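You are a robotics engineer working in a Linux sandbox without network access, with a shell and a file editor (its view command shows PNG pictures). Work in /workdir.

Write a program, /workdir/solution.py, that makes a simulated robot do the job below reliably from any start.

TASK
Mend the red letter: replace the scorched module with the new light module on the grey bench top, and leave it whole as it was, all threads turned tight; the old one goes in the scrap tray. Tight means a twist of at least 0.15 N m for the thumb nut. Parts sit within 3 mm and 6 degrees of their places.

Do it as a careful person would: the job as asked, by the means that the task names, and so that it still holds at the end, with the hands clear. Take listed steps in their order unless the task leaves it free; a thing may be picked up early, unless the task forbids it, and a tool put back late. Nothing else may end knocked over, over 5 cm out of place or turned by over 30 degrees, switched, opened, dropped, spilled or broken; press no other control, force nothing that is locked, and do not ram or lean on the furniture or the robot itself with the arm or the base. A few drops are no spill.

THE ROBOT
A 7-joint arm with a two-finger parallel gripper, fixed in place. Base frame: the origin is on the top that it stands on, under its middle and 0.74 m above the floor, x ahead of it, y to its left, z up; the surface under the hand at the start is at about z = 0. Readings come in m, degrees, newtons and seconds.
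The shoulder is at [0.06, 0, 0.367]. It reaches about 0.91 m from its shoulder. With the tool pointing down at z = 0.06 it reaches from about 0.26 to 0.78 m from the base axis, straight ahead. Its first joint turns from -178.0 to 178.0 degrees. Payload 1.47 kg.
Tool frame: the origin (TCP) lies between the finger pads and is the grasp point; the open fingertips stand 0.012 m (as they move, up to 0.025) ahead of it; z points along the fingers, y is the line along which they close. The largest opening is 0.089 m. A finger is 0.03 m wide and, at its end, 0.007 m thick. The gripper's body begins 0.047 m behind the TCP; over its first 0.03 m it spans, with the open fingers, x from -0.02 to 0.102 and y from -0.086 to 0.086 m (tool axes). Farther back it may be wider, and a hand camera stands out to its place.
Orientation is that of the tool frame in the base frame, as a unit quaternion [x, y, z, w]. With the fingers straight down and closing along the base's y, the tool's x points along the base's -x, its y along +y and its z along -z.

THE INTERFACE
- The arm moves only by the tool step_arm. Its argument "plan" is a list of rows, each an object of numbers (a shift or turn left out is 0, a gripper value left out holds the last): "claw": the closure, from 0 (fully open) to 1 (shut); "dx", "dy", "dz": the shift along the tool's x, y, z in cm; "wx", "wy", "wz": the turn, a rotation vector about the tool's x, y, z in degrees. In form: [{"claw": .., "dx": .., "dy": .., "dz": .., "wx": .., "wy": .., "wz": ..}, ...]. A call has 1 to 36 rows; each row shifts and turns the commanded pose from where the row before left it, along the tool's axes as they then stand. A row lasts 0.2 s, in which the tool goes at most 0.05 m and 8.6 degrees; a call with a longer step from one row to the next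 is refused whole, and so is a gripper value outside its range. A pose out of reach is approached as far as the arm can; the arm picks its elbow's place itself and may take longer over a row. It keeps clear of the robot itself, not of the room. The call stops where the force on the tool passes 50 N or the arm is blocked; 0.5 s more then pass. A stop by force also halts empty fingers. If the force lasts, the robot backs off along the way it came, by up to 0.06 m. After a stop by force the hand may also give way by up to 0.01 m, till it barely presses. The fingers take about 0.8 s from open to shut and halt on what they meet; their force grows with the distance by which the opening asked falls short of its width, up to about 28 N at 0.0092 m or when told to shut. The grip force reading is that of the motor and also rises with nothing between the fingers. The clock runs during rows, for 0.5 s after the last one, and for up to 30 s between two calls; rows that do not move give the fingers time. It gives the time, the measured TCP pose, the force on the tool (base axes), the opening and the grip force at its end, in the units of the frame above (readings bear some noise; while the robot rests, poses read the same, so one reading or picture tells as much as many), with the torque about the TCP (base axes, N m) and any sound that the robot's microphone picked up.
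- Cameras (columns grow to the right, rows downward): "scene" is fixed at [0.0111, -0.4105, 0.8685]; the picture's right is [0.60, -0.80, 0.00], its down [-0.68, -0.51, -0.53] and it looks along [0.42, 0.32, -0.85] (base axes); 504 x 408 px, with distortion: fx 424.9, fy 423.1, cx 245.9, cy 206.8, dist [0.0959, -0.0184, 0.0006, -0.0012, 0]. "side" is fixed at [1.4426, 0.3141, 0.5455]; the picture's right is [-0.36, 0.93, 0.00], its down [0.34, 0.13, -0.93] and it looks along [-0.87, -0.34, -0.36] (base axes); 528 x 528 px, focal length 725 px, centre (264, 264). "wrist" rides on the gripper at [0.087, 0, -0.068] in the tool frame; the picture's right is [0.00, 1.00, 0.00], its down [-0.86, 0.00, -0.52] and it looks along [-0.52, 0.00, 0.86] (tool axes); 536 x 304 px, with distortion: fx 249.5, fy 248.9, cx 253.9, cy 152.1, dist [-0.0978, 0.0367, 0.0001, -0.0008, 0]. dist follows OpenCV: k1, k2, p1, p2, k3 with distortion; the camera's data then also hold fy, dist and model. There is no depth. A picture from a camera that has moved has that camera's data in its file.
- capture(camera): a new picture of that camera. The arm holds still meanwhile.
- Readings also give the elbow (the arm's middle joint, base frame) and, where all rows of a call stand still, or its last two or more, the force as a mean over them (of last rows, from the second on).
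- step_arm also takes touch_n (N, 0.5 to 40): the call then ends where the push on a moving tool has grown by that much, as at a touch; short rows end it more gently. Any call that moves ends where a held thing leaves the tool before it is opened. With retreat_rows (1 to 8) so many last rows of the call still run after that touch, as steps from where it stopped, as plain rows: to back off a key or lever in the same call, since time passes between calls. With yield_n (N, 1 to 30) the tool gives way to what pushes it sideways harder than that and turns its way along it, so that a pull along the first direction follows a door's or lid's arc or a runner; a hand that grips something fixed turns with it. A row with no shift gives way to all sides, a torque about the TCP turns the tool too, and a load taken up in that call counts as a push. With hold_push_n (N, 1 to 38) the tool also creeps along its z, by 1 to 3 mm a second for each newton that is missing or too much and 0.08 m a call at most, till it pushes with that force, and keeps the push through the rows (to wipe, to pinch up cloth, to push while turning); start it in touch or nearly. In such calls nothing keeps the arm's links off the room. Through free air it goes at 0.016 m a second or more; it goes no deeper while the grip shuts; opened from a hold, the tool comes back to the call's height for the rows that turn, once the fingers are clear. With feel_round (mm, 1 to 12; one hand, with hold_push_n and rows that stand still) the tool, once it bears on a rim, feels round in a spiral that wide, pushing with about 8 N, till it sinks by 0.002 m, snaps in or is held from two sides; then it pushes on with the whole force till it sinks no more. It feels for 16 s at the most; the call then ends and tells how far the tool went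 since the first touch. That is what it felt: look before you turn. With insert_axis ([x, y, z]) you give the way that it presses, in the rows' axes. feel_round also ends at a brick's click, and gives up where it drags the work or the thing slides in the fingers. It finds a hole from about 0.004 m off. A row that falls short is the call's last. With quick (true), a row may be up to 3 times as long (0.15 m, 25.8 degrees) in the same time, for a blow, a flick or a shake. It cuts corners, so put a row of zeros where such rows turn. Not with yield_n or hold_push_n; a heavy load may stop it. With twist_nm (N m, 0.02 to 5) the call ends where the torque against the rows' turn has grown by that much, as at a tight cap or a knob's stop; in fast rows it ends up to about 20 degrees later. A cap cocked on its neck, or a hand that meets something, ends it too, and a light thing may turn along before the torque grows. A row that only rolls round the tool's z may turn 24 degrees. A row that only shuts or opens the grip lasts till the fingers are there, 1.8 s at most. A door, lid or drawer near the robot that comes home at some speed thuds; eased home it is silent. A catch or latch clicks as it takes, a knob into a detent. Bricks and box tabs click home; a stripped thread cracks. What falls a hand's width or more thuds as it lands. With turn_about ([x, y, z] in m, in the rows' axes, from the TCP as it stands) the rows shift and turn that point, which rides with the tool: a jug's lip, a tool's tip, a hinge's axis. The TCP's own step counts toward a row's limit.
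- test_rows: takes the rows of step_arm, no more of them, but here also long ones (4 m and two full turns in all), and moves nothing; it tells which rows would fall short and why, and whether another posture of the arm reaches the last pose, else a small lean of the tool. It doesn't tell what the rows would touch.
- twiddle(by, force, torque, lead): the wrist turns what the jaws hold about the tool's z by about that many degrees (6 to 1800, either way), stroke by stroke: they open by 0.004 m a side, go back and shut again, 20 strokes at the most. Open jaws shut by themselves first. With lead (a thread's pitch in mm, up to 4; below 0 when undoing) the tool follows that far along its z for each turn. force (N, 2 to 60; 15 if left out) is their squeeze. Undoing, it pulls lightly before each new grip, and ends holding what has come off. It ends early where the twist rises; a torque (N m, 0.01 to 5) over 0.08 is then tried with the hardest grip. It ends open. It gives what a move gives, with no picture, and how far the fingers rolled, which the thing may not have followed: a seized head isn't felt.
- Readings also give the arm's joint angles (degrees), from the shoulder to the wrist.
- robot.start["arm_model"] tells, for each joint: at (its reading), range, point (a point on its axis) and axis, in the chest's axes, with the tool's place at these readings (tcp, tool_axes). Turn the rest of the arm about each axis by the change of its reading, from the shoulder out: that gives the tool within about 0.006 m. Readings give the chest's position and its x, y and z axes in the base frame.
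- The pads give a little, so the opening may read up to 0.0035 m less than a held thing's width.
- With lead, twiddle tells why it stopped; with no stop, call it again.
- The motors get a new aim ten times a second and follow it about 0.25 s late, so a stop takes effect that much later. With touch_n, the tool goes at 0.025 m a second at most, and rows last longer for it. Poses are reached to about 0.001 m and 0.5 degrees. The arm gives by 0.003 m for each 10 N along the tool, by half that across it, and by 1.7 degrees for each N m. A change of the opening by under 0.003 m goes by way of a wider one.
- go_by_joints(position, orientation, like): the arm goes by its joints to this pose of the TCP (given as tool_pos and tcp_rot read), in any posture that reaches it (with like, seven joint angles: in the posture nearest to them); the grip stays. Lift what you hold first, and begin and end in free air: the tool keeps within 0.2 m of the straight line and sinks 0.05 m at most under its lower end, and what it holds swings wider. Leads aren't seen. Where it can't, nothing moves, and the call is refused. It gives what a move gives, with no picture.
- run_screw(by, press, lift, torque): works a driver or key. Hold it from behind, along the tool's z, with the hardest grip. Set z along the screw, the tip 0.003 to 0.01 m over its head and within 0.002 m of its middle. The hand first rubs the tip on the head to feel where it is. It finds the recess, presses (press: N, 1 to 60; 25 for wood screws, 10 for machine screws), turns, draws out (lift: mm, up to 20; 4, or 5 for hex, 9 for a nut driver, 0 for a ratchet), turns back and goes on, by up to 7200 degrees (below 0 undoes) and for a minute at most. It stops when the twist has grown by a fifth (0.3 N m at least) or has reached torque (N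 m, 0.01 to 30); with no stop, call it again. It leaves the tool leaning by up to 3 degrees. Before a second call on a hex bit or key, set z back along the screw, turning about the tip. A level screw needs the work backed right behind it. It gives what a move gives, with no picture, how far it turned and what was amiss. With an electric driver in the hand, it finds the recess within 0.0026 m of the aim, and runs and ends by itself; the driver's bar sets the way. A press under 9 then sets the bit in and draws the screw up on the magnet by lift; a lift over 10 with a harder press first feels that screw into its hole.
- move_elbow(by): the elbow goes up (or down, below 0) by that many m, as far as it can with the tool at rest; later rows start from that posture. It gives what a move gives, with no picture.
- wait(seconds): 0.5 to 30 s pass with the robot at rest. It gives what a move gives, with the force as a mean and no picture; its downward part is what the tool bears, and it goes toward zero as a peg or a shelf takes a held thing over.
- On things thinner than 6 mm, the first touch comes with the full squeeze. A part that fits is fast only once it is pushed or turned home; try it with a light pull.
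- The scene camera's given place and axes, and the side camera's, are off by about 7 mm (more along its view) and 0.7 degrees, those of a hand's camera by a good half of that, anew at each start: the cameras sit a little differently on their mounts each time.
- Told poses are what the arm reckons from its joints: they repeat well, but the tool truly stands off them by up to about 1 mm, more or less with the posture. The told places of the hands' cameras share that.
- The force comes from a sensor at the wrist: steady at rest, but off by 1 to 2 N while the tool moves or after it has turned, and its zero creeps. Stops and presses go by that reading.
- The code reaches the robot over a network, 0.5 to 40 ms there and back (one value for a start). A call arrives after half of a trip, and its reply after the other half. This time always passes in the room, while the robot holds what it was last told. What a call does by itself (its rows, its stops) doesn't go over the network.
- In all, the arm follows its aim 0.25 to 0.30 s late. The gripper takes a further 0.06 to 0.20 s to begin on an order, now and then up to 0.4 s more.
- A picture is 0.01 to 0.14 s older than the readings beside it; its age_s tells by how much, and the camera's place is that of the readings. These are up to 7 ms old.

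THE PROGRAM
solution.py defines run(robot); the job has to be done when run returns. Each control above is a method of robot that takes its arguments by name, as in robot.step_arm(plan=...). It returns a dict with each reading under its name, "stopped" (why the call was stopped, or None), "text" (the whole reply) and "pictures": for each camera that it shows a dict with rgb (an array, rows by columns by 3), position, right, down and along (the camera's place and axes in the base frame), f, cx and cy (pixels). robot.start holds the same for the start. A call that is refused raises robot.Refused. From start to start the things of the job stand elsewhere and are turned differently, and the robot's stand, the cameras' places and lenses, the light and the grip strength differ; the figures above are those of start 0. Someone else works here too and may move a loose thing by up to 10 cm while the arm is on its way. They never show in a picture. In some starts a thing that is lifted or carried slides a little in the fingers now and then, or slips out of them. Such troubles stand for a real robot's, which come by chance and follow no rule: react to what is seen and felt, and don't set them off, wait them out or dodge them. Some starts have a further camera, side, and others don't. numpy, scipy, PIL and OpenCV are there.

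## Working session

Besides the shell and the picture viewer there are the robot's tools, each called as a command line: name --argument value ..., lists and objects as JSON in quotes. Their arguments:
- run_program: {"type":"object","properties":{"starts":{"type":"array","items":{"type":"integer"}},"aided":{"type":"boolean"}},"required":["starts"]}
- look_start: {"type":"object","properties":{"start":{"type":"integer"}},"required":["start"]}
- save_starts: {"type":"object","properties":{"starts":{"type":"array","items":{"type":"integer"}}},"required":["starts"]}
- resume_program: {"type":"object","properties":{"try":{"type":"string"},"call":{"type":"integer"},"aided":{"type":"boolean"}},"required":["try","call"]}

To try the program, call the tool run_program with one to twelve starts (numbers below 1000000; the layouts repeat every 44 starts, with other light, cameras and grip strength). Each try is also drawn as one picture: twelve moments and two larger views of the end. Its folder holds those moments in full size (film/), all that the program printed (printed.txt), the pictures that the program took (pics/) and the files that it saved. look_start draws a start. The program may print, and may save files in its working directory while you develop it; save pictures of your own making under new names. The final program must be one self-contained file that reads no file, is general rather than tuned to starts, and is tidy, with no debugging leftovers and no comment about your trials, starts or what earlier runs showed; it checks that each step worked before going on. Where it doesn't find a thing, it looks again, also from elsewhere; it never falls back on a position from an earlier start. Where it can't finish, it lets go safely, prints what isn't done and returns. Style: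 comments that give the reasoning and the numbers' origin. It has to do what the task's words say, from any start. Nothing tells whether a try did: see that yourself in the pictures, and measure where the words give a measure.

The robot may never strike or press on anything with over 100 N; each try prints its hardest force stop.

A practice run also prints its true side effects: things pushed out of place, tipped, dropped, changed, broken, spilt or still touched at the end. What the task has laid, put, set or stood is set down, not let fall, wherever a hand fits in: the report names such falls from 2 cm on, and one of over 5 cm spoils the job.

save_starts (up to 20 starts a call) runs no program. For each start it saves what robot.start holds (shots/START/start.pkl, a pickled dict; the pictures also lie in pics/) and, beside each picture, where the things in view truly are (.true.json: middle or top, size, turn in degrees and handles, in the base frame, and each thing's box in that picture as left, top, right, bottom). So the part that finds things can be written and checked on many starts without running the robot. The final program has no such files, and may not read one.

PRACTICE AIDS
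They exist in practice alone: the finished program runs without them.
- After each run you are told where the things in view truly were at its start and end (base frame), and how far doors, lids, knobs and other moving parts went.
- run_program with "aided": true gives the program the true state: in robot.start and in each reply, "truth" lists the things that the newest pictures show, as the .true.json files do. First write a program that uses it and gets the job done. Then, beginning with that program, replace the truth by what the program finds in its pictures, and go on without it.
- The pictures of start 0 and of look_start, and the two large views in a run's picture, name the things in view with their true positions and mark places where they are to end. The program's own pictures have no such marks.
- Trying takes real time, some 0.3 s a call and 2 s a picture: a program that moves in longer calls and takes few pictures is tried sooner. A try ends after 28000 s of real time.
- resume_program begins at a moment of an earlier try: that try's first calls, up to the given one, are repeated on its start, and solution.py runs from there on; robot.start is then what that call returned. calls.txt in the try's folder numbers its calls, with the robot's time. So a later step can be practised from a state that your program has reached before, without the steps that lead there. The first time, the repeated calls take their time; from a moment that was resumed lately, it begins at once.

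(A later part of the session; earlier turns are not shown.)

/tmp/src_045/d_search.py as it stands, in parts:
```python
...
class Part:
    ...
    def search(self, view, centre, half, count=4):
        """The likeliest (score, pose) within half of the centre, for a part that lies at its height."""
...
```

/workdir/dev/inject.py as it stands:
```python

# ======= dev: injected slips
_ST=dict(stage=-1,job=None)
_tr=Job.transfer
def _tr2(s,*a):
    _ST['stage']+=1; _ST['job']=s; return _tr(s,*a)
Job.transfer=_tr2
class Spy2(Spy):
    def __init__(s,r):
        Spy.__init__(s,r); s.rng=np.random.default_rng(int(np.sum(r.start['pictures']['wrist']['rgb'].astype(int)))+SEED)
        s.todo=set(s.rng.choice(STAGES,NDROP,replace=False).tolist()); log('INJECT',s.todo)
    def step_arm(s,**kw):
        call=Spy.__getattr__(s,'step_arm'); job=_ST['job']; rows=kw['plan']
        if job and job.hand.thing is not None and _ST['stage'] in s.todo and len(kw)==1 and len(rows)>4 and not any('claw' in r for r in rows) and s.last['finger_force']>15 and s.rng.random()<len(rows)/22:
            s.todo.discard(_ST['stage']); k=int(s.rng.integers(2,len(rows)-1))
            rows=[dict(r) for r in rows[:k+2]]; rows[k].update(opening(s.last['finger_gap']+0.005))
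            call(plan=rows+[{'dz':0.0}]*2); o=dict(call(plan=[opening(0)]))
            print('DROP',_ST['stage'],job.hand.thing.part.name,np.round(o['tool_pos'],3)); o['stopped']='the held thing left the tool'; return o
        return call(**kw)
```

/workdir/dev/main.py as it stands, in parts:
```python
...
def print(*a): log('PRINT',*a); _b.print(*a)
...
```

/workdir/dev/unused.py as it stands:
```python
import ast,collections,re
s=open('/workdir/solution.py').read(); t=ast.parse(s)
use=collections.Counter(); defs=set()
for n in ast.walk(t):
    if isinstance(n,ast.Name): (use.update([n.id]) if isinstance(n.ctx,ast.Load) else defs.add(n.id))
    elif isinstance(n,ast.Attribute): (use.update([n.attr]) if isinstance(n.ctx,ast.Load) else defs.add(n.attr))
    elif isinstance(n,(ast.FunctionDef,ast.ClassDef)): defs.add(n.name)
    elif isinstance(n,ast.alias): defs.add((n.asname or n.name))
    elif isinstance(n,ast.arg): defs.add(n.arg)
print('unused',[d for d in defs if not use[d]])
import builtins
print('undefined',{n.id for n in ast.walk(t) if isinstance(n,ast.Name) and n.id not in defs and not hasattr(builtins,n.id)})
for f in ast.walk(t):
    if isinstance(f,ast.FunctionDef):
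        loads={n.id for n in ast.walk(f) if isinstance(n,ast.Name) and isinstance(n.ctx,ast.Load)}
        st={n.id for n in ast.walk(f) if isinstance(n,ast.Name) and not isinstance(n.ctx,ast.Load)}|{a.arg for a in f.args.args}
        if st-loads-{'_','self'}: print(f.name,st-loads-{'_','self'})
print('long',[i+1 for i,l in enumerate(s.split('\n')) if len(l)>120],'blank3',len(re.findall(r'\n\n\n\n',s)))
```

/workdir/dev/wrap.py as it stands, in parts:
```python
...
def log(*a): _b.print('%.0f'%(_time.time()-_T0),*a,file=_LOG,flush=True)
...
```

```bash
cd /workdir && grep -h -A3 "search red shell" runs/045_start5*/log.txt | grep -B2 -A1 "PLAQUE" | grep -A2 -B1 "SHELL.* 0\.[2-7][0-9]$" | cut -c1-150 | head -40
```

```text
980    search red shell 0.65(206.0 -286.5 10.0 y179.8 t0.0) 0.33(166.0 -521.5 10.0 y152.3 t0.0) 0.2s
980    fit ['SHELL'] (206.0 -286.5 10.0 y179.8 t0.0) -> (207.0 -286.1 10.0 y180.0 t0.0) 0.64
980    fit ['PLAQUE'] (206.0 -266.5 0.0 y-179.8 t0.0) -> (206.3 -265.8 -0.0 y-179.8 t0.0) 1.00
980    fit ['PLAQUE'] (207.0 -286.1 0.0 y180.0 t0.0) -> (206.4 -291.9 -0.0 y-179.8 t0.0) 0.88
--
303    search red shell 0.59(334.7 356.3 10.0 y-90.3 t0.0) 0.2s
303    fit ['SHELL'] (334.7 356.3 10.0 y-90.3 t0.0) -> (334.9 356.7 10.0 y-90.0 t0.0) 0.61
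303    fit ['PLAQUE'] (314.7 356.3 0.0 y-89.8 t0.0) -> (315.2 356.3 0.0 y-89.9 t0.0) 1.00
303    fit ['PLAQUE'] (334.9 356.7 0.0 y-90.0 t0.0) -> (343.9 356.4 0.0 y-89.9 t0.0) 0.87
--
848    search red shell 0.71(334.7 354.7 10.0 y-90.3 t0.0) 0.38(559.7 344.7 10.0 y-30.4 t0.0) 0.2s
848    fit ['SHELL'] (334.7 354.7 10.0 y-90.3 t0.0) -> (335.7 355.7 10.0 y-89.6 t0.0) 0.51
848    fit ['PLAQUE'] (314.7 354.7 0.0 y-89.6 t0.0) -> (314.9 355.0 0.0 y-89.6 t0.0) 1.00
848    fit ['PLAQUE'] (335.7 355.7 0.0 y-89.6 t0.0) -> (344.4 355.2 0.0 y-89.6 t0.0) 0.74
--
1362    search red shell 0.84(316.7 354.1 10.0 y-90.3 t0.0) 0.30(566.7 194.1 10.0 y-107.8 t0.0) 0.2s
1362    fit ['SHELL'] (316.7 354.1 10.0 y-90.3 t0.0) -> (315.9 354.5 10.0 y-89.6 t0.0) 0.78
1362    fit ['PLAQUE'] (316.7 354.1 0.0 y-89.6 t0.0) -> (316.0 354.6 -0.0 y-89.7 t0.0) 1.00
1362    fit ['PLAQUE'] (315.9 354.5 0.0 y-89.6 t0.0) -> (316.0 354.5 -0.0 y-89.7 t0.0) 1.00
--
250    search red shell 0.69(479.8 24.6 10.0 y-135.3 t0.0) 0.33(619.8 -185.4 10.0 y-162.7 t0.0) 0.5s
250    fit ['SHELL'] (479.8 24.6 10.0 y-135.3 t0.0) -> (481.0 23.3 10.0 y-135.0 t0.0) 0.71
250    fit ['PLAQUE'] (474.8 29.6 0.0 y-135.0 t0.0) -> (475.0 29.1 0.0 y-135.1 t0.0) 1.00
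250    fit ['PLAQUE'] (481.0 23.3 0.0 y-135.0 t0.0) -> (475.0 29.1 0.0 y-135.1 t0.0) 1.00
--
740    search red shell 0.79(478.5 23.9 10.0 y-135.3 t0.0) 0.32(623.5 -186.1 10.0 y-140.3 t0.0) 0.3s
740    fit ['SHELL'] (478.5 23.9 10.0 y-135.3 t0.0) -> (478.9 22.7 10.0 y-135.4 t0.0) 0.68
740    fit ['PLAQUE'] (473.5 28.9 0.0 y-135.2 t0.0) -> (473.6 28.3 0.0 y-135.2 t0.0) 1.00
740    fit ['PLAQUE'] (478.9 22.7 0.0 y-135.4 t0.0) -> (473.6 28.3 0.0 y-135.2 t0.0) 1.00
--
831    search red shell 0.71(205.0 -333.3 10.0 y179.8 t0.0) 0.30(280.0 -488.3 10.0 y-12.9 t0.0) 0.2s
831    fit ['SHELL'] (205.0 -333.3 10.0 y179.8 t0.0) -> (203.7 -333.6 10.0 y179.7 t0.0) 0.46
831    fit ['PLAQUE'] (205.0 -313.3 0.0 y-179.9 t0.0) -> (204.5 -314.3 -0.0 y-179.9 t0.0) 1.00
831    fit ['PLAQUE'] (203.7 -333.6 0.0 y179.7 t0.0) -> (204.5 -339.4 -0.0 y-179.9 t0.0) 0.76
--
250    search red shell 0.68(256.0 -276.1 10.0 y179.8 t0.0) 0.33(211.0 -461.1 10.0 y-152.8 t0.0) 0.2s
250    fit ['SHELL'] (256.0 -276.1 10.0 y179.8 t0.0) -> (256.5 -276.7 10.0 y-179.8 t0.0) 0.60
250    fit ['PLAQUE'] (256.0 -266.1 0.0 y-179.7 t0.0) -> (256.4 -266.4 0.0 y-179.7 t0.0) 1.00
250    fit ['PLAQUE'] (256.5 -276.7 0.0 y-179.8 t0.0) -> (256.4 -266.4 0.0 y-179.7 t0.0) 0.98
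--
```

```bash
cd /workdir && for r in 49016 57006 58019 53039 51004; do echo == $r; grep -n "FOUND\|UNSEEN\|left the tool\|>> find_again" runs/045_start$r/log.txt | sed 's/ F \[.*stopped/ stopped/' | cut -c1-150; python - <<E
import re
for l in open('runs/045_start$r/log.txt'):
    m=re.search(r' F \[(.*?)\]',l)
    if m and sum(float(x)**2 for x in m.group(1).split(','))>100: print(l[:150].rstrip())
E
done
```

```text
== 49016
459:681    confirm light module (504.7 -223.6 0.1 y-145.1 t0.2) -> (504.7 -223.6 0.1 y-145.1 t0.2) share 0.34 UNSEEN
494:730    FOUND light module (503.0 -235.0 -0.0 y80.6 t0.0) tilt 0 mid [ 503.01 -234.97    5.5 ]
== 57006
556:730    confirm letter (255.4 -314.9 -0.0 y-179.9 t0.0) -> (255.4 -314.9 -0.0 y-179.9 t0.0) share 0.58 UNSEEN
574:744 >> find_again letter(255.4 -314.9 -0.0 y-179.9 t0.0)
594:752    confirm red shell (395.2 -74.8 0.0 y-179.8 t0.0) -> (395.2 -74.8 0.0 y-179.8 t0.0) share 0.17 UNSEEN
595:752 >> find_again red shell(395.2 -74.8 0.0 y-179.8 t0.0)
648:768    FOUND red shell (406.1 1.8 0.0 y-177.6 t0.0) tilt 0 mid [406.13   1.83  20.  ]
679:797    confirm letter (255.6 -315.4 -0.0 y-179.9 t0.0) -> (255.6 -315.4 -0.0 y-179.9 t0.0) share 0.42 UNSEEN
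== 58019
441:632 #231 step n=11 t417 (356.9 -173.0 104.8 y-84.0 t0.3) stopped in row 8: the held thing left the tool; the commanded pose is now the measured on
478:690    FOUND light module (364.7 -42.9 0.0 y130.5 t0.0) tilt 0 mid [364.73 -42.9    5.5 ]
1183 #429 step n=10 t781 (250.9 -142.4 80.3 y119.3 t0.4) F [-6.4, -0.9, 14.6] T [-0.05, 0.21, 0.01] g22.8/28 q [-15, 0, -21, 175, 1, 5, -157]
1237 #435 step n=10 t800 (251.0 -142.8 79.1 y119.2 t0.3) F [-6.7, 0.0, 14.0] T [-0.1, 0.09, -0.02] g22.8/28 q [-14, 0, -21, 175, 4, 5, -159]
1252 #437 step n=10 t807 (251.5 -142.3 78.3 y119.3 t0.1) F [-4.5, 0.2, 11.3] T [-0.01, 0.03, -0.03] g22.8/28 q [-14, 1, -22, 174, 4, 5, -159]
1300 #442 step n=1 t822 (250.5 -142.3 78.0 y117.2 t0.1) F [-3.0, 2.6, 11.1] T [0.02, 0.15, 0.14] g22.8/28 q [-16, 1, -20, 174, 4, 5, -157]
1307 #445 step n=1 t824 (250.3 -142.7 77.7 y107.8 t0.1) F [-5.1, -2.1, 8.7] T [0.0, 0.16, 0.14] g22.8/27 q [-15, 1, -20, 174, 4, 5, -147]
== 53039
664:780    confirm letter (204.6 -314.7 -0.0 y-179.8 t0.0) -> (204.6 -314.7 -0.0 y-179.8 t0.0) share 0.50 UNSEEN
682:793 >> find_again letter(204.6 -314.7 -0.0 y-179.8 t0.0)
719:815    confirm letter (204.4 -314.4 -0.0 y-179.9 t0.0) -> (204.4 -314.4 -0.0 y-179.9 t0.0) share 0.58 UNSEEN
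1214 #466 step twist_nm=0.15000000000000002 n=9 t802 (149.5 -239.9 81.1 y-149.9 t0.4) F [-1.9, 2.5, 10.1] T [0.34, 0.15, 0.03] g22.7/28 q [-21, 3, -44
1267 #472 step twist_nm=0.1 n=19 t823 (150.1 -240.4 79.0 y-149.8 t0.4) F [-3.1, 3.1, 11.7] T [0.35, 0.12, 0.03] g22.4/28 q [-17, 4, -45, 170, 24, 8, 6
== 51004
137:238 #68 step n=6 t152 (374.6 331.1 77.2 y-149.7 t0.1) stopped in row 6: the held thing left the tool; the commanded pose is now the measured one'}
175:266    FOUND thumb nut (382.1 316.4 10.0 y9.9 t0.0) tilt 0 mid [382.07 316.41  17.  ]
611:792    confirm letter (314.9 354.9 -0.0 y-89.5 t0.0) -> (314.9 354.9 -0.0 y-89.5 t0.0) share 0.33 UNSEEN
629:807 >> find_again letter(314.9 354.9 -0.0 y-89.5 t0.0)
666:831    confirm letter (314.9 354.8 -0.0 y-89.6 t0.0) -> (314.9 354.8 -0.0 y-89.6 t0.0) share 0.42 UNSEEN
```

```bash
cd /workdir && cat dev/build.sh && dev/build.sh final && python dev/unused.py; wc -l solution.py; diff -r /tmp/src_045 src
```

```text
#!/bin/bash
# build.sh [extra dev files]: dev build with logging;  build.sh final: tidy build; build.sh inject SEED NDROP STAGES
cd /workdir
if [ "$1" = final ]; then cat src/[a-z]_*.py > solution.py
elif [ "$1" = inject ]; then (cat src/[a-z]_*.py dev/wrap.py dev/main.py; echo "SEED,NDROP,STAGES=$2,$3,${4:-list(range(10))}"; cat dev/inject.py) > solution.py
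else cat src/[a-z]_*.py "$@" dev/wrap.py dev/main.py > solution.py; fi
python -c "import ast;ast.parse(open('solution.py').read())" && wc -l solution.py
2234 solution.py
unused ['__init__', 'run', '_']
undefined {'further', 'trouble'}
long [] blank3 0
2234 solution.py
diff -r /tmp/src_045/f_arm.py src/f_arm.py
17a18,19
> # A plan costs this much when it is strained most of the way, or must make do with a poor option.
> AWKWARD = 14
241c243,244
<             return self.go_directly(list(options), hand, limit)
---
>             # An awkward way is taken only after a fresh posture has offered no better one.
>             return self.go_directly(list(options), hand, limit, AWKWARD)
248c251
<     def go_directly(self, options, hand, limit):
---
>     def go_directly(self, options, hand, limit, dearest=np.inf):
252,253c255,256
<             plans = [] if attempt else [self.plan_rows(options, hand)]
<             if attempt or plans[0].strain > EASY or plans[0].cost > min(cost for _, cost in options) + 2 * EASY:
---
>             plans, least = [] if attempt else [self.plan_rows(options, hand)], min(cost for _, cost in options)
>             if attempt or plans[0].strain > EASY or plans[0].cost > least + 2 * EASY:
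257c260
<             plans = [plan for plan in plans if plan.strain < bound]
---
>             plans = [plan for plan in plans if plan.strain < bound and plan.cost < least + dearest]
diff -r /tmp/src_045/g_eyes.py src/g_eyes.py
213,214c213,214
<             hits = [fit([view], part.shape, hit)[0] for _, hit in part.search(view, raised(known, seat)[:3, 3], 0.3)
<                     if apart(hit, known) < MOVED_AT_MOST]
---
>             hits = [hit for _, hit in part.search(view, raised(known, seat)[:3, 3], 0.3)]
>             covers = [fit([view], part.shape, hit, LEVEL, 10) for hit in hits if apart(hit, known) < MOVED_AT_MOST]
217,218c217,220
<                 for guess in [known, *hits])
<             pose, share = unless_beaten(unmoved, moved)
---
>                 for guess in [known, *(cover for cover, _ in covers)])
>             # Of the plaque only two parallel edges may show: a move along them is told by its cover alone.
>             crept = any(share > 0.9 and apart(cover, unmoved[0]) > 0.0025 for cover, share in covers)
>             pose, share = unless_beaten(unmoved, moved, -0.1 if crept else 0.1)
```

```bash
cd /workdir && cat src/[a-z]_*.py | cmp - solution.py && echo "solution.py is the final build"; cp solution.py dev/solution_final_candidate3.py; ls runs | tail -3; python - <<'E'
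s=[61003,62017,63001,64020,65011,66028,67009,68002,69030,70013,71005,72038]
print([x%44 for x in s])
E
```

```text
solution.py is the final build
045_start58019
045_start59034
045_start60004
[19, 21, 37, 0, 23, 28, 41, 22, 38, 9, 33, 10]
```

run_program --starts '[61003,62017,63001,64020,65011,66028,67009,68002,69030,70013,71005,72038]'

```text
start 61003: the program ran to its end; ended at 788 s after 447 calls; force stops 0; side effects: none; picture: runs/047_start61003/film.png
truly, at the start (base frame, m): light module middle [-0.012, -0.158, 0.008], turned 169.0 degrees; letter shell middle [0.206, -0.315, 0.03], turned -180.0 degrees; thumb nut middle [0.254, -0.397, 0.057], turned 180.0 degrees; thumb nut middle [0.152, -0.241, 0.057], turned 180.0 degrees; scrap tray top [0.435, -0.325, 0.004], turned 156.0 degrees; leaflet middle [0.195, -0.596, 0.133], turned 179.0 degrees; letter plaque middle [0.208, -0.315, 0.03], turned -180.0 degrees
truly, at the end (base frame, m): light module middle [0.253, -0.296, 0.021], turned -89.0 degrees; letter shell middle [0.205, -0.314, 0.03], turned -180.0 degrees; thumb nut middle [0.254, -0.396, 0.057], turned 73.0 degrees; thumb nut middle [0.151, -0.24, 0.057], turned -45.0 degrees; scorched module middle [0.435, -0.324, 0.012], turned -114.0 degrees; scrap tray top [0.435, -0.325, 0.004], turned 156.0 degrees; letter plaque middle [0.207, -0.314, 0.03], turned -180.0 degrees; scrap tray middle [0.435, -0.325, 0.013], turned 156.0 degrees; leaflet middle [0.195, -0.596, 0.133], turned 179.0 degrees
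The letter is mended.

start 62017: the program ran to its end; ended at 835 s after 469 calls; force stops 0; side effects: none; picture: runs/047_start62017/film.png
truly, at the start (base frame, m): light module middle [0.052, -0.292, 0.008], turned -138.0 degrees; letter shell middle [0.256, -0.265, 0.03], turned 180.0 degrees; thumb nut middle [0.304, -0.347, 0.057], turned 180.0 degrees; thumb nut middle [0.202, -0.191, 0.057], turned 180.0 degrees; scrap tray top [0.567, -0.108, 0.004], turned 166.0 degrees; letter plaque middle [0.257, -0.265, 0.03], turned 180.0 degrees; scrap tray middle [0.567, -0.108, 0.013], turned 166.0 degrees; leaflet middle [0.229, -0.521, 0.133], turned 177.0 degrees
truly, at the end (base frame, m): light module middle [0.303, -0.247, 0.021], turned -90.0 degrees; letter shell middle [0.254, -0.265, 0.03], turned 180.0 degrees; thumb nut middle [0.302, -0.347, 0.057], turned 80.0 degrees; thumb nut middle [0.201, -0.19, 0.057], turned -9.0 degrees; scorched module middle [0.567, -0.112, 0.012], turned -133.0 degrees; scrap tray top [0.567, -0.108, 0.004], turned 166.0 degrees; letter plaque middle [0.256, -0.265, 0.03], turned 180.0 degrees; leaflet middle [0.229, -0.521, 0.133], turned 177.0 degrees; scrap tray middle [0.567, -0.108, 0.013], turned 166.0 degrees
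The letter is mended.

start 63001: the program ran to its end; ended at 747 s after 417 calls; force stops 0; side effects: none; picture: runs/047_start63001/film.png
truly, at the start (base frame, m): light module middle [0.281, 0.189, 0.008], turned -82.0 degrees; letter shell middle [0.315, 0.356, 0.03], turned -90.0 degrees; thumb nut middle [0.397, 0.404, 0.057], turned -90.0 degrees; thumb nut middle [0.241, 0.302, 0.057], turned -90.0 degrees; scrap tray top [0.143, 0.672, 0.004], turned -92.0 degrees; leaflet middle [0.565, 0.339, 0.133], turned -88.0 degrees; letter plaque middle [0.315, 0.358, 0.03], turned -90.0 degrees
truly, at the end (base frame, m): light module middle [0.296, 0.4, 0.021], turned 0.0 degrees; letter shell middle [0.314, 0.353, 0.03], turned -89.0 degrees; thumb nut middle [0.395, 0.402, 0.057], turned 168.0 degrees; thumb nut middle [0.241, 0.298, 0.057], turned 162.0 degrees; scorched module middle [0.144, 0.67, 0.012], turned -63.0 degrees; scrap tray top [0.143, 0.672, 0.004], turned -92.0 degrees; letter plaque middle [0.314, 0.355, 0.03], turned -89.0 degrees; leaflet middle [0.565, 0.339, 0.133], turned -88.0 degrees; scrap tray middle [0.143, 0.672, 0.013], turned -92.0 degrees
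The letter is mended.

start 64020: the program ran to its end; ended at 922 s after 499 calls; force stops 0; side effects: none; picture: runs/047_start64020/film.png
truly, at the start (base frame, m): light module middle [0.039, -0.155, 0.008], turned 50.0 degrees; letter shell middle [0.306, -0.165, 0.03], turned 180.0 degrees; thumb nut middle [0.354, -0.247, 0.057], turned 180.0 degrees; thumb nut middle [0.252, -0.091, 0.057], turned 180.0 degrees; scrap tray top [0.66, -0.089, 0.004], turned -144.0 degrees; leaflet middle [0.363, -0.426, 0.133], turned 180.0 degrees; letter plaque middle [0.307, -0.165, 0.03], turned 180.0 degrees; scrap tray middle [0.66, -0.089, 0.013], turned -144.0 degrees
truly, at the end (base frame, m): light module middle [0.352, -0.203, 0.021], turned -90.0 degrees; light module middle [0.348, -0.091, 0.021], turned -180.0 degrees; light module middle [0.293, -0.091, 0.021], turned -180.0 degrees; reflector plate middle [0.304, -0.166, 0.026], turned -180.0 degrees; letter shell middle [0.303, -0.165, 0.03], turned -180.0 degrees; thumb nut middle [0.352, -0.247, 0.057], turned 52.0 degrees; thumb nut middle [0.25, -0.092, 0.057], turned -103.0 degrees; scorched module middle [0.658, -0.09, 0.012], turned -113.0 degrees; scrap tray top [0.66, -0.089, 0.004], turned -144.0 degrees; letter plaque middle [0.305, -0.165, 0.03], turned -180.0 degrees; leaflet middle [0.363, -0.426, 0.133], turned 180.0 degrees; scrap tray middle [0.66, -0.089, 0.013], turned -144.0 degrees
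The letter is mended.

start 65011: the program ran to its end; ended at 963 s after 547 calls; force stops 0; side effects: none; picture: runs/047_start65011/film.png
truly, at the start (base frame, m): light module middle [-0.024, -0.25, 0.008], turned 39.0 degrees; letter shell middle [0.156, -0.265, 0.03], turned -180.0 degrees; thumb nut middle [0.204, -0.347, 0.057], turned 180.0 degrees; thumb nut middle [0.102, -0.191, 0.057], turned 180.0 degrees; scrap tray top [0.368, -0.189, 0.004], turned 142.0 degrees; scrap tray middle [0.368, -0.189, 0.013], turned 142.0 degrees; letter plaque middle [0.158, -0.265, 0.03], turned -180.0 degrees; leaflet middle [0.18, -0.536, 0.133], turned 179.0 degrees
truly, at the end (base frame, m): light module middle [0.203, -0.247, 0.021], turned -90.0 degrees; letter shell middle [0.155, -0.265, 0.03], turned -180.0 degrees; thumb nut middle [0.203, -0.347, 0.057], turned 80.0 degrees; thumb nut middle [0.101, -0.191, 0.057], turned -32.0 degrees; scorched module middle [0.368, -0.19, 0.012], turned -128.0 degrees; scrap tray top [0.368, -0.189, 0.004], turned 142.0 degrees; letter plaque middle [0.157, -0.265, 0.03], turned 180.0 degrees; leaflet middle [0.18, -0.536, 0.133], turned 179.0 degrees; scrap tray middle [0.368, -0.189, 0.013], turned 142.0 degrees
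The letter is mended.

start 66028: the program ran to its end; ended at 1032 s after 571 calls; force stops 0; side effects: none; picture: runs/047_start66028/film.png
truly, at the start (base frame, m): light module middle [0.014, -0.212, 0.008], turned -85.0 degrees; letter shell middle [0.256, -0.115, 0.03], turned 180.0 degrees; thumb nut middle [0.304, -0.197, 0.057], turned 180.0 degrees; thumb nut middle [0.202, -0.041, 0.057], turned 180.0 degrees; scrap tray top [0.629, -0.023, 0.004], turned 171.0 degrees; leaflet middle [0.226, -0.361, 0.133], turned 178.0 degrees; letter plaque middle [0.257, -0.115, 0.03], turned 180.0 degrees
truly, at the end (base frame, m): light module middle [0.302, -0.094, 0.021], turned 89.0 degrees; letter shell middle [0.254, -0.112, 0.03], turned 180.0 degrees; thumb nut middle [0.302, -0.194, 0.057], turned 83.0 degrees; thumb nut middle [0.201, -0.038, 0.057], turned -5.0 degrees; scorched module middle [0.63, -0.024, 0.012], turned -69.0 degrees; scrap tray top [0.629, -0.023, 0.004], turned 171.0 degrees; letter plaque middle [0.256, -0.112, 0.03], turned 180.0 degrees; leaflet middle [0.226, -0.361, 0.133], turned 178.0 degrees; scrap tray middle [0.629, -0.023, 0.013], turned 171.0 degrees
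The letter is mended.

start 67009: the program ran to its end; ended at 796 s after 428 calls; force stops 0; side effects: none; picture: runs/047_start67009/film.png
truly, at the start (base frame, m): light module middle [0.091, -0.326, 0.008], turned 86.0 degrees; letter shell middle [0.256, -0.315, 0.03], turned 180.0 degrees; thumb nut middle [0.304, -0.397, 0.057], turned 180.0 degrees; thumb nut middle [0.202, -0.241, 0.057], turned 180.0 degrees; scrap tray top [0.482, -0.367, 0.004], turned 167.0 degrees; scrap tray middle [0.482, -0.367, 0.013], turned 167.0 degrees; letter plaque middle [0.257, -0.315, 0.03], turned 180.0 degrees; leaflet middle [0.291, -0.576, 0.133], turned 179.0 degrees
truly, at the end (base frame, m): light module middle [0.304, -0.298, 0.021], turned 90.0 degrees; letter shell middle [0.257, -0.316, 0.03], turned 180.0 degrees; thumb nut middle [0.304, -0.398, 0.057], turned 72.0 degrees; thumb nut middle [0.203, -0.242, 0.057], turned 49.0 degrees; scorched module middle [0.482, -0.368, 0.012], turned 18.0 degrees; scrap tray top [0.482, -0.367, 0.004], turned 167.0 degrees; letter plaque middle [0.258, -0.316, 0.03], turned 180.0 degrees; leaflet middle [0.291, -0.576, 0.133], turned 179.0 degrees; scrap tray middle [0.482, -0.367, 0.013], turned 167.0 degrees
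The letter is mended.

start 68002: the program ran to its end; ended at 906 s after 517 calls; force stops 0; side effects: none; picture: runs/047_start68002/film.png
truly, at the start (base frame, m): light module middle [0.089, -0.243, 0.008], turned -25.0 degrees; letter shell middle [0.256, -0.165, 0.03], turned 180.0 degrees; thumb nut middle [0.304, -0.247, 0.057], turned 180.0 degrees; thumb nut middle [0.202, -0.091, 0.057], turned 180.0 degrees; scrap tray top [0.508, -0.138, 0.004], turned -173.0 degrees; scrap tray middle [0.508, -0.138, 0.013], turned -173.0 degrees; letter plaque middle [0.257, -0.165, 0.03], turned 180.0 degrees; leaflet middle [0.235, -0.425, 0.133], turned -179.0 degrees
truly, at the end (base frame, m): light module middle [0.303, -0.147, 0.021], turned 91.0 degrees; letter shell middle [0.255, -0.165, 0.03], turned -179.0 degrees; thumb nut middle [0.304, -0.246, 0.057], turned -3.0 degrees; thumb nut middle [0.2, -0.092, 0.057], turned -97.0 degrees; scorched module middle [0.507, -0.139, 0.012], turned -143.0 degrees; scrap tray top [0.508, -0.138, 0.004], turned -173.0 degrees; letter plaque middle [0.256, -0.165, 0.03], turned -179.0 degrees; leaflet middle [0.235, -0.425, 0.133], turned -179.0 degrees; scrap tray middle [0.508, -0.138, 0.013], turned -173.0 degrees
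The letter is mended.

start 69030: the program ran to its end; ended at 1049 s after 591 calls; force stops 0; side effects: none; picture: runs/047_start69030/film.png
truly, at the start (base frame, m): light module middle [0.045, -0.177, 0.008], turned -49.0 degrees; letter shell middle [0.256, -0.215, 0.03], turned 180.0 degrees; thumb nut middle [0.304, -0.297, 0.057], turned 180.0 degrees; thumb nut middle [0.202, -0.141, 0.057], turned 180.0 degrees; scrap tray top [0.524, -0.151, 0.004], turned -177.0 degrees; leaflet middle [0.202, -0.465, 0.133], turned -179.0 degrees; letter plaque middle [0.257, -0.215, 0.03], turned 180.0 degrees
truly, at the end (base frame, m): light module middle [0.303, -0.196, 0.021], turned 90.0 degrees; letter shell middle [0.255, -0.215, 0.03], turned -180.0 degrees; thumb nut middle [0.303, -0.296, 0.057], turned 78.0 degrees; thumb nut middle [0.201, -0.14, 0.057], turned -170.0 degrees; scorched module middle [0.524, -0.151, 0.012], turned -87.0 degrees; scrap tray top [0.524, -0.151, 0.004], turned -177.0 degrees; letter plaque middle [0.256, -0.214, 0.03], turned -180.0 degrees; leaflet middle [0.202, -0.465, 0.133], turned -179.0 degrees; scrap tray middle [0.524, -0.151, 0.013], turned -177.0 degrees
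The letter is mended.

start 70013: the program ran to its end; ended at 782 s after 438 calls; force stops 0; side effects: none; picture: runs/047_start70013/film.png
truly, at the start (base frame, m): light module middle [0.293, 0.139, 0.008], turned -155.0 degrees; letter shell middle [0.315, 0.356, 0.03], turned -90.0 degrees; thumb nut middle [0.397, 0.404, 0.057], turned -90.0 degrees; thumb nut middle [0.241, 0.302, 0.057], turned -90.0 degrees; scrap tray top [0.292, 0.606, 0.004], turned -112.0 degrees; scrap tray middle [0.292, 0.606, 0.013], turned -112.0 degrees; letter plaque middle [0.315, 0.358, 0.03], turned -90.0 degrees
truly, at the end (base frame, m): light module middle [0.3, 0.401, 0.021], turned 0.0 degrees; letter shell middle [0.317, 0.353, 0.03], turned -90.0 degrees; thumb nut middle [0.4, 0.401, 0.057], turned 164.0 degrees; thumb nut middle [0.243, 0.299, 0.057], turned 164.0 degrees; scorched module middle [0.291, 0.605, 0.012], turned -82.0 degrees; scrap tray top [0.292, 0.606, 0.004], turned -112.0 degrees; letter plaque middle [0.317, 0.355, 0.03], turned -90.0 degrees; leaflet middle [0.574, 0.29, 0.133], turned -92.0 degrees; scrap tray middle [0.292, 0.606, 0.013], turned -112.0 degrees
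The letter is mended.

start 71005: the program ran to its end; ended at 819 s after 460 calls; force stops 0; side effects: none; picture: runs/047_start71005/film.png
truly, at the start (base frame, m): light module middle [0.063, -0.204, 0.008], turned -135.0 degrees; letter shell middle [0.306, -0.215, 0.03], turned 180.0 degrees; thumb nut middle [0.354, -0.297, 0.057], turned 180.0 degrees; thumb nut middle [0.252, -0.141, 0.057], turned 180.0 degrees; scrap tray top [0.657, -0.084, 0.004], turned -144.0 degrees; letter plaque middle [0.307, -0.215, 0.03], turned 180.0 degrees; scrap tray middle [0.657, -0.084, 0.013], turned -144.0 degrees
truly, at the end (base frame, m): light module middle [0.353, -0.198, 0.021], turned 89.0 degrees; letter shell middle [0.306, -0.216, 0.03], turned 180.0 degrees; thumb nut middle [0.353, -0.297, 0.057], turned 84.0 degrees; thumb nut middle [0.252, -0.14, 0.057], turned 46.0 degrees; scorched module middle [0.657, -0.085, 0.012], turned -25.0 degrees; scrap tray top [0.657, -0.084, 0.004], turned -144.0 degrees; letter plaque middle [0.307, -0.215, 0.03], turned 179.0 degrees; leaflet middle [0.233, -0.484, 0.133], turned 178.0 degrees; scrap tray middle [0.657, -0.084, 0.013], turned -144.0 degrees
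The letter is mended.

start 72038: the program ran to its end; ended at 876 s after 461 calls; force stops 0; side effects: none; picture: runs/047_start72038/film.png
truly, at the start (base frame, m): light module middle [0.001, -0.393, 0.008], turned 91.0 degrees; letter shell middle [0.206, -0.315, 0.03], turned 180.0 degrees; thumb nut middle [0.254, -0.397, 0.057], turned 180.0 degrees; thumb nut middle [0.152, -0.241, 0.057], turned 180.0 degrees; scrap tray top [0.472, -0.15, 0.004], turned 177.0 degrees; scrap tray middle [0.472, -0.15, 0.013], turned 177.0 degrees; letter plaque middle [0.207, -0.315, 0.03], turned 180.0 degrees
truly, at the end (base frame, m): light module middle [0.254, -0.296, 0.021], turned -91.0 degrees; letter shell middle [0.206, -0.315, 0.03], turned 179.0 degrees; thumb nut middle [0.253, -0.396, 0.057], turned 83.0 degrees; thumb nut middle [0.152, -0.239, 0.057], turned -52.0 degrees; scorched module middle [0.473, -0.149, 0.012], turned -34.0 degrees; scrap tray top [0.472, -0.15, 0.004], turned 177.0 degrees; letter plaque middle [0.207, -0.314, 0.03], turned 180.0 degrees; leaflet middle [0.178, -0.567, 0.133], turned 177.0 degrees; scrap tray middle [0.472, -0.15, 0.013], turned 177.0 degrees
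The letter is mended.
```

```bash
cd /workdir; ls runs | tail -14; for d in runs/047_*; do echo $d $(ls $d/pics/*.png | wc -l) "$(cat $d/printed.txt | tr '\n' ' ')"; done; ls runs/047_start64020; head -c 600 runs/047_start64020/calls.txt; echo; cat dev/tw3.py; cat dev/sheet.py
```

```text
045_start59034
045_start60004
047_start61003
047_start62017
047_start63001
047_start64020
047_start65011
047_start66028
047_start67009
047_start68002
047_start69030
047_start70013
047_start71005
047_start72038
runs/047_start61003 74 The letter is mended. 
runs/047_start62017 81 The letter is mended. 
runs/047_start63001 70 The letter is mended. 
runs/047_start64020 98 The letter is mended. 
runs/047_start65011 75 The letter is mended. 
runs/047_start66028 78 The letter is mended. 
runs/047_start67009 69 The letter is mended. 
runs/047_start68002 69 The letter is mended. 
runs/047_start69030 84 The letter is mended. 
runs/047_start70013 73 The letter is mended. 
runs/047_start71005 75 The letter is mended. 
runs/047_start72038 85 The letter is mended. 
calls.txt
film
film.png
pics
printed.txt
solution.py
1 1.6 s step_arm
2 5.8 s step_arm
3 5.8 s capture
4 8.3 s step_arm
5 8.3 s capture
6 11.9 s step_arm
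7 12.0 s capture
8 15.6 s step_arm
9 15.6 s capture
10 19.2 s step_arm
11 19.2 s capture
12 21.9 s step_arm
13 21.9 s capture
14 25.2 s step_arm
15 25.3 s capture
16 28.5 s step_arm
17 28.5 s capture
18 31.9 s step_arm
19 31.9 s capture
20 34.6 s step_arm
21 34.6 s capture
22 38.4 s step_arm
23 38.4 s capture
24 42.2 s step_arm
25 42.3 s capture
26 44.8 s step_arm
27 44.8 s capture
28 46.5 s step_arm
29 52.6 s step_arm
30 52.6 s test_rows
31 52.6 s capture
32 53.8 s step_arm
33 56.1 s step_arm

import sys,re,glob
for r in sys.argv[1:]:
  for d in sorted(glob.glob(f'/workdir/runs/{r}_*')):
    out=[];on=0;ws=[];nw=0;rel=0;sd=0
    try: L=open(d+'/log.txt').readlines()
    except: continue
    for l in L:
        if '>> screw_down' in l: nw=0; sd=1
        elif '>> wring' in l: on=1; ws=[]; nw+=1
        elif on and re.search(r'#\d+ step n=1 ',l): ws.append(eval(re.search(r' T (\[.*?\])',l)[1])[2])
        elif '>> release' in l and sd: rel=1; on=0; sd=0
        elif rel and re.search(r'#\d+ step',l):
            b=eval(re.search(r' T (\[.*?\])',l)[1])[2]; rel=0
            if ws: out.append('n%d k%d peak %.2f bias %.2f net %.2f'%(nw,len(ws),max(ws),b,max(ws)-b))
        else: on=0
    print(d.split('/')[-1],' | '.join(out))
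import sys,glob
from PIL import Image,ImageDraw
d=sys.argv[1]; a=int(sys.argv[2]); b=int(sys.argv[3]); cols=int(sys.argv[4]) if len(sys.argv)>4 else 8
fs=sorted(glob.glob(f'/workdir/runs/{d}/pics/*wrist.png'))[a:b]
w=1600//cols; im0=Image.open(fs[0]); h=int(w*im0.size[1]/im0.size[0])
S=Image.new('RGB',(w*cols,h*((len(fs)+cols-1)//cols)))
for i,f in enumerate(fs):
    t=Image.open(f).convert('RGB').resize((w,h),Image.LANCZOS); ImageDraw.Draw(t).text((2,2),str(a+i),fill=(0,255,0))
    S.paste(t,(i%cols*w,i//cols*h))
S.save(f'/tmp/sheet_{d}.png')
```

View /workdir/runs/047_start64020/film.png

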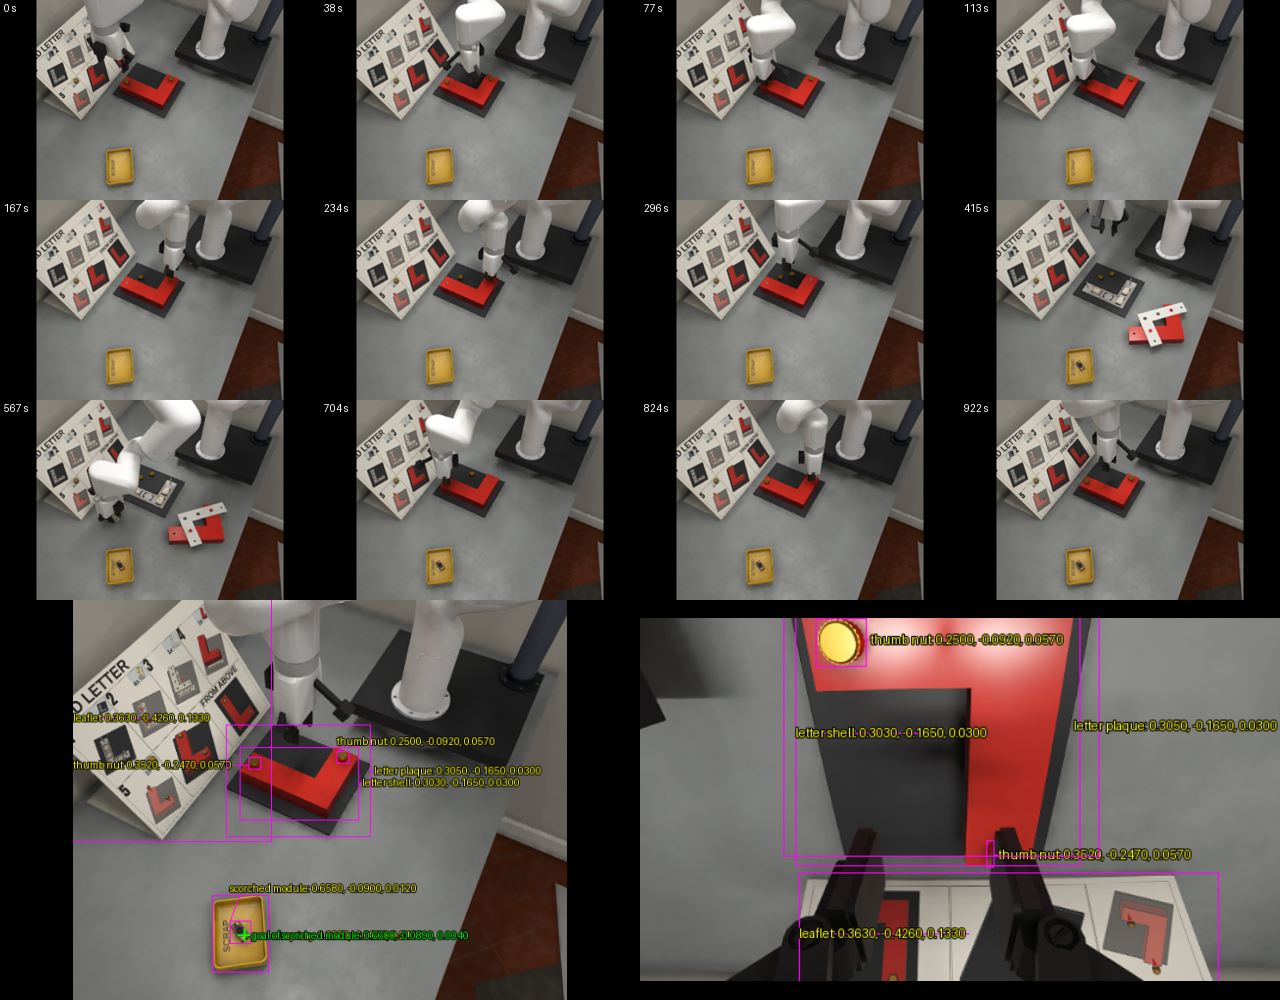

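```bash
cd /workdir; for s in 64020 62017 69030 72038 66028 65011 71005 61003 70013; do python dev/sheet.py 047_start$s 12 200 9; done; ls /tmp/sheet_047*; grep -n "def " src/i_job.py src/h_hand.py
```

```text
/tmp/sheet_047_start61003.png
/tmp/sheet_047_start62017.png
/tmp/sheet_047_start64020.png
/tmp/sheet_047_start65011.png
/tmp/sheet_047_start66028.png
/tmp/sheet_047_start69030.png
/tmp/sheet_047_start70013.png
/tmp/sheet_047_start71005.png
/tmp/sheet_047_start72038.png
src/i_job.py:23:def roll_rows(angle, per_row=ROW_ROLL):
src/i_job.py:29:    def __init__(self, robot):
src/i_job.py:37:    def steps(self):
src/i_job.py:54:    def transfer(self, thing, base, put):
src/i_job.py:79:    def fetch(self, thing):
src/i_job.py:102:    def put_aside(self, thing):
src/i_job.py:113:    def places_aside(self, thing, margin):
src/i_job.py:125:    def resting(thing, pose):
src/i_job.py:129:    def seat(self, thing, seats, above, mouth):
src/i_job.py:137:    def sits(self, thing, seat):
src/i_job.py:139:        def close():
src/i_job.py:151:    def on_stud(self, thing):
src/i_job.py:157:    def new_grip(self, angle, lower=0.0):
src/i_job.py:164:    def unscrew(self, nut):
src/i_job.py:188:    def screw_down(self, sweep):
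src/i_job.py:211:    def wring(self, enough, angle):
src/i_job.py:224:    def take_off_nut(self, nut):
src/i_job.py:225:        def put():
src/i_job.py:234:    def put_back_nut(self, nut, stud):
src/i_job.py:235:        def put():
src/i_job.py:250:    def take_off_shell(self):
src/i_job.py:256:    def take_off_plate(self):
src/i_job.py:261:    def find_scorched(self):
src/i_job.py:271:    def scrap_old_module(self):
src/i_job.py:272:        def in_tray():
src/i_job.py:276:        def put():
src/i_job.py:290:    def fit_new_module(self):
src/i_job.py:295:    def put_back_plate(self):
src/i_job.py:300:    def put_back_shell(self):
src/i_job.py:306:    def check_letter(self):
src/i_job.py:316:    def give_up(self):
src/i_job.py:324:def run(robot):
src/h_hand.py:16:def upright_grip(x, y, tips, yaw, width, cost=0.0, sweep=0):
src/h_hand.py:21:def ell_grips(tips, width, cost=0):
src/h_hand.py:33:def strokes(sweeps):
src/h_hand.py:49:def leaning_grips(thing, to_right):
src/h_hand.py:74:def hand_probes(gap):
src/h_hand.py:81:def visit(end, back, sweep):
src/h_hand.py:93:    def __init__(self, arm, eyes, scene):
src/h_hand.py:100:    def empty(self):
src/h_hand.py:104:    def clearance(self, tool, thing, gap):
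src/h_hand.py:109:    def with_room(self, thing, grips):
src/h_hand.py:121:    def grasp(self, thing, grips, limit=TOO_TIGHT):
src/h_hand.py:146:    def shut_on(self, least, most):
src/h_hand.py:157:    def take_over(self, thing):
src/h_hand.py:164:    def pick(self, thing, grips, limit=TOO_TIGHT):
src/h_hand.py:188:    def lift_large(self):
src/h_hand.py:196:    def draws_free(self, way, step):
src/h_hand.py:208:    def check_hold(self):
src/h_hand.py:216:        def slid(x, z, tip, cant=0):
src/h_hand.py:233:    def tool_for(self, pose):
src/h_hand.py:237:    def height_over(self, pose):
src/h_hand.py:241:    def bring(self, base, places, above):
src/h_hand.py:252:    def set_down(self, base, places):
src/h_hand.py:275:    def insert(self, seat, mouth, home):
src/h_hand.py:281:        def height():
src/h_hand.py:284:        def over_mouth():
src/h_hand.py:309:    def open_up(self):
src/h_hand.py:316:    def release(self, base, pose):
src/h_hand.py:329:    def let_go(self):
```

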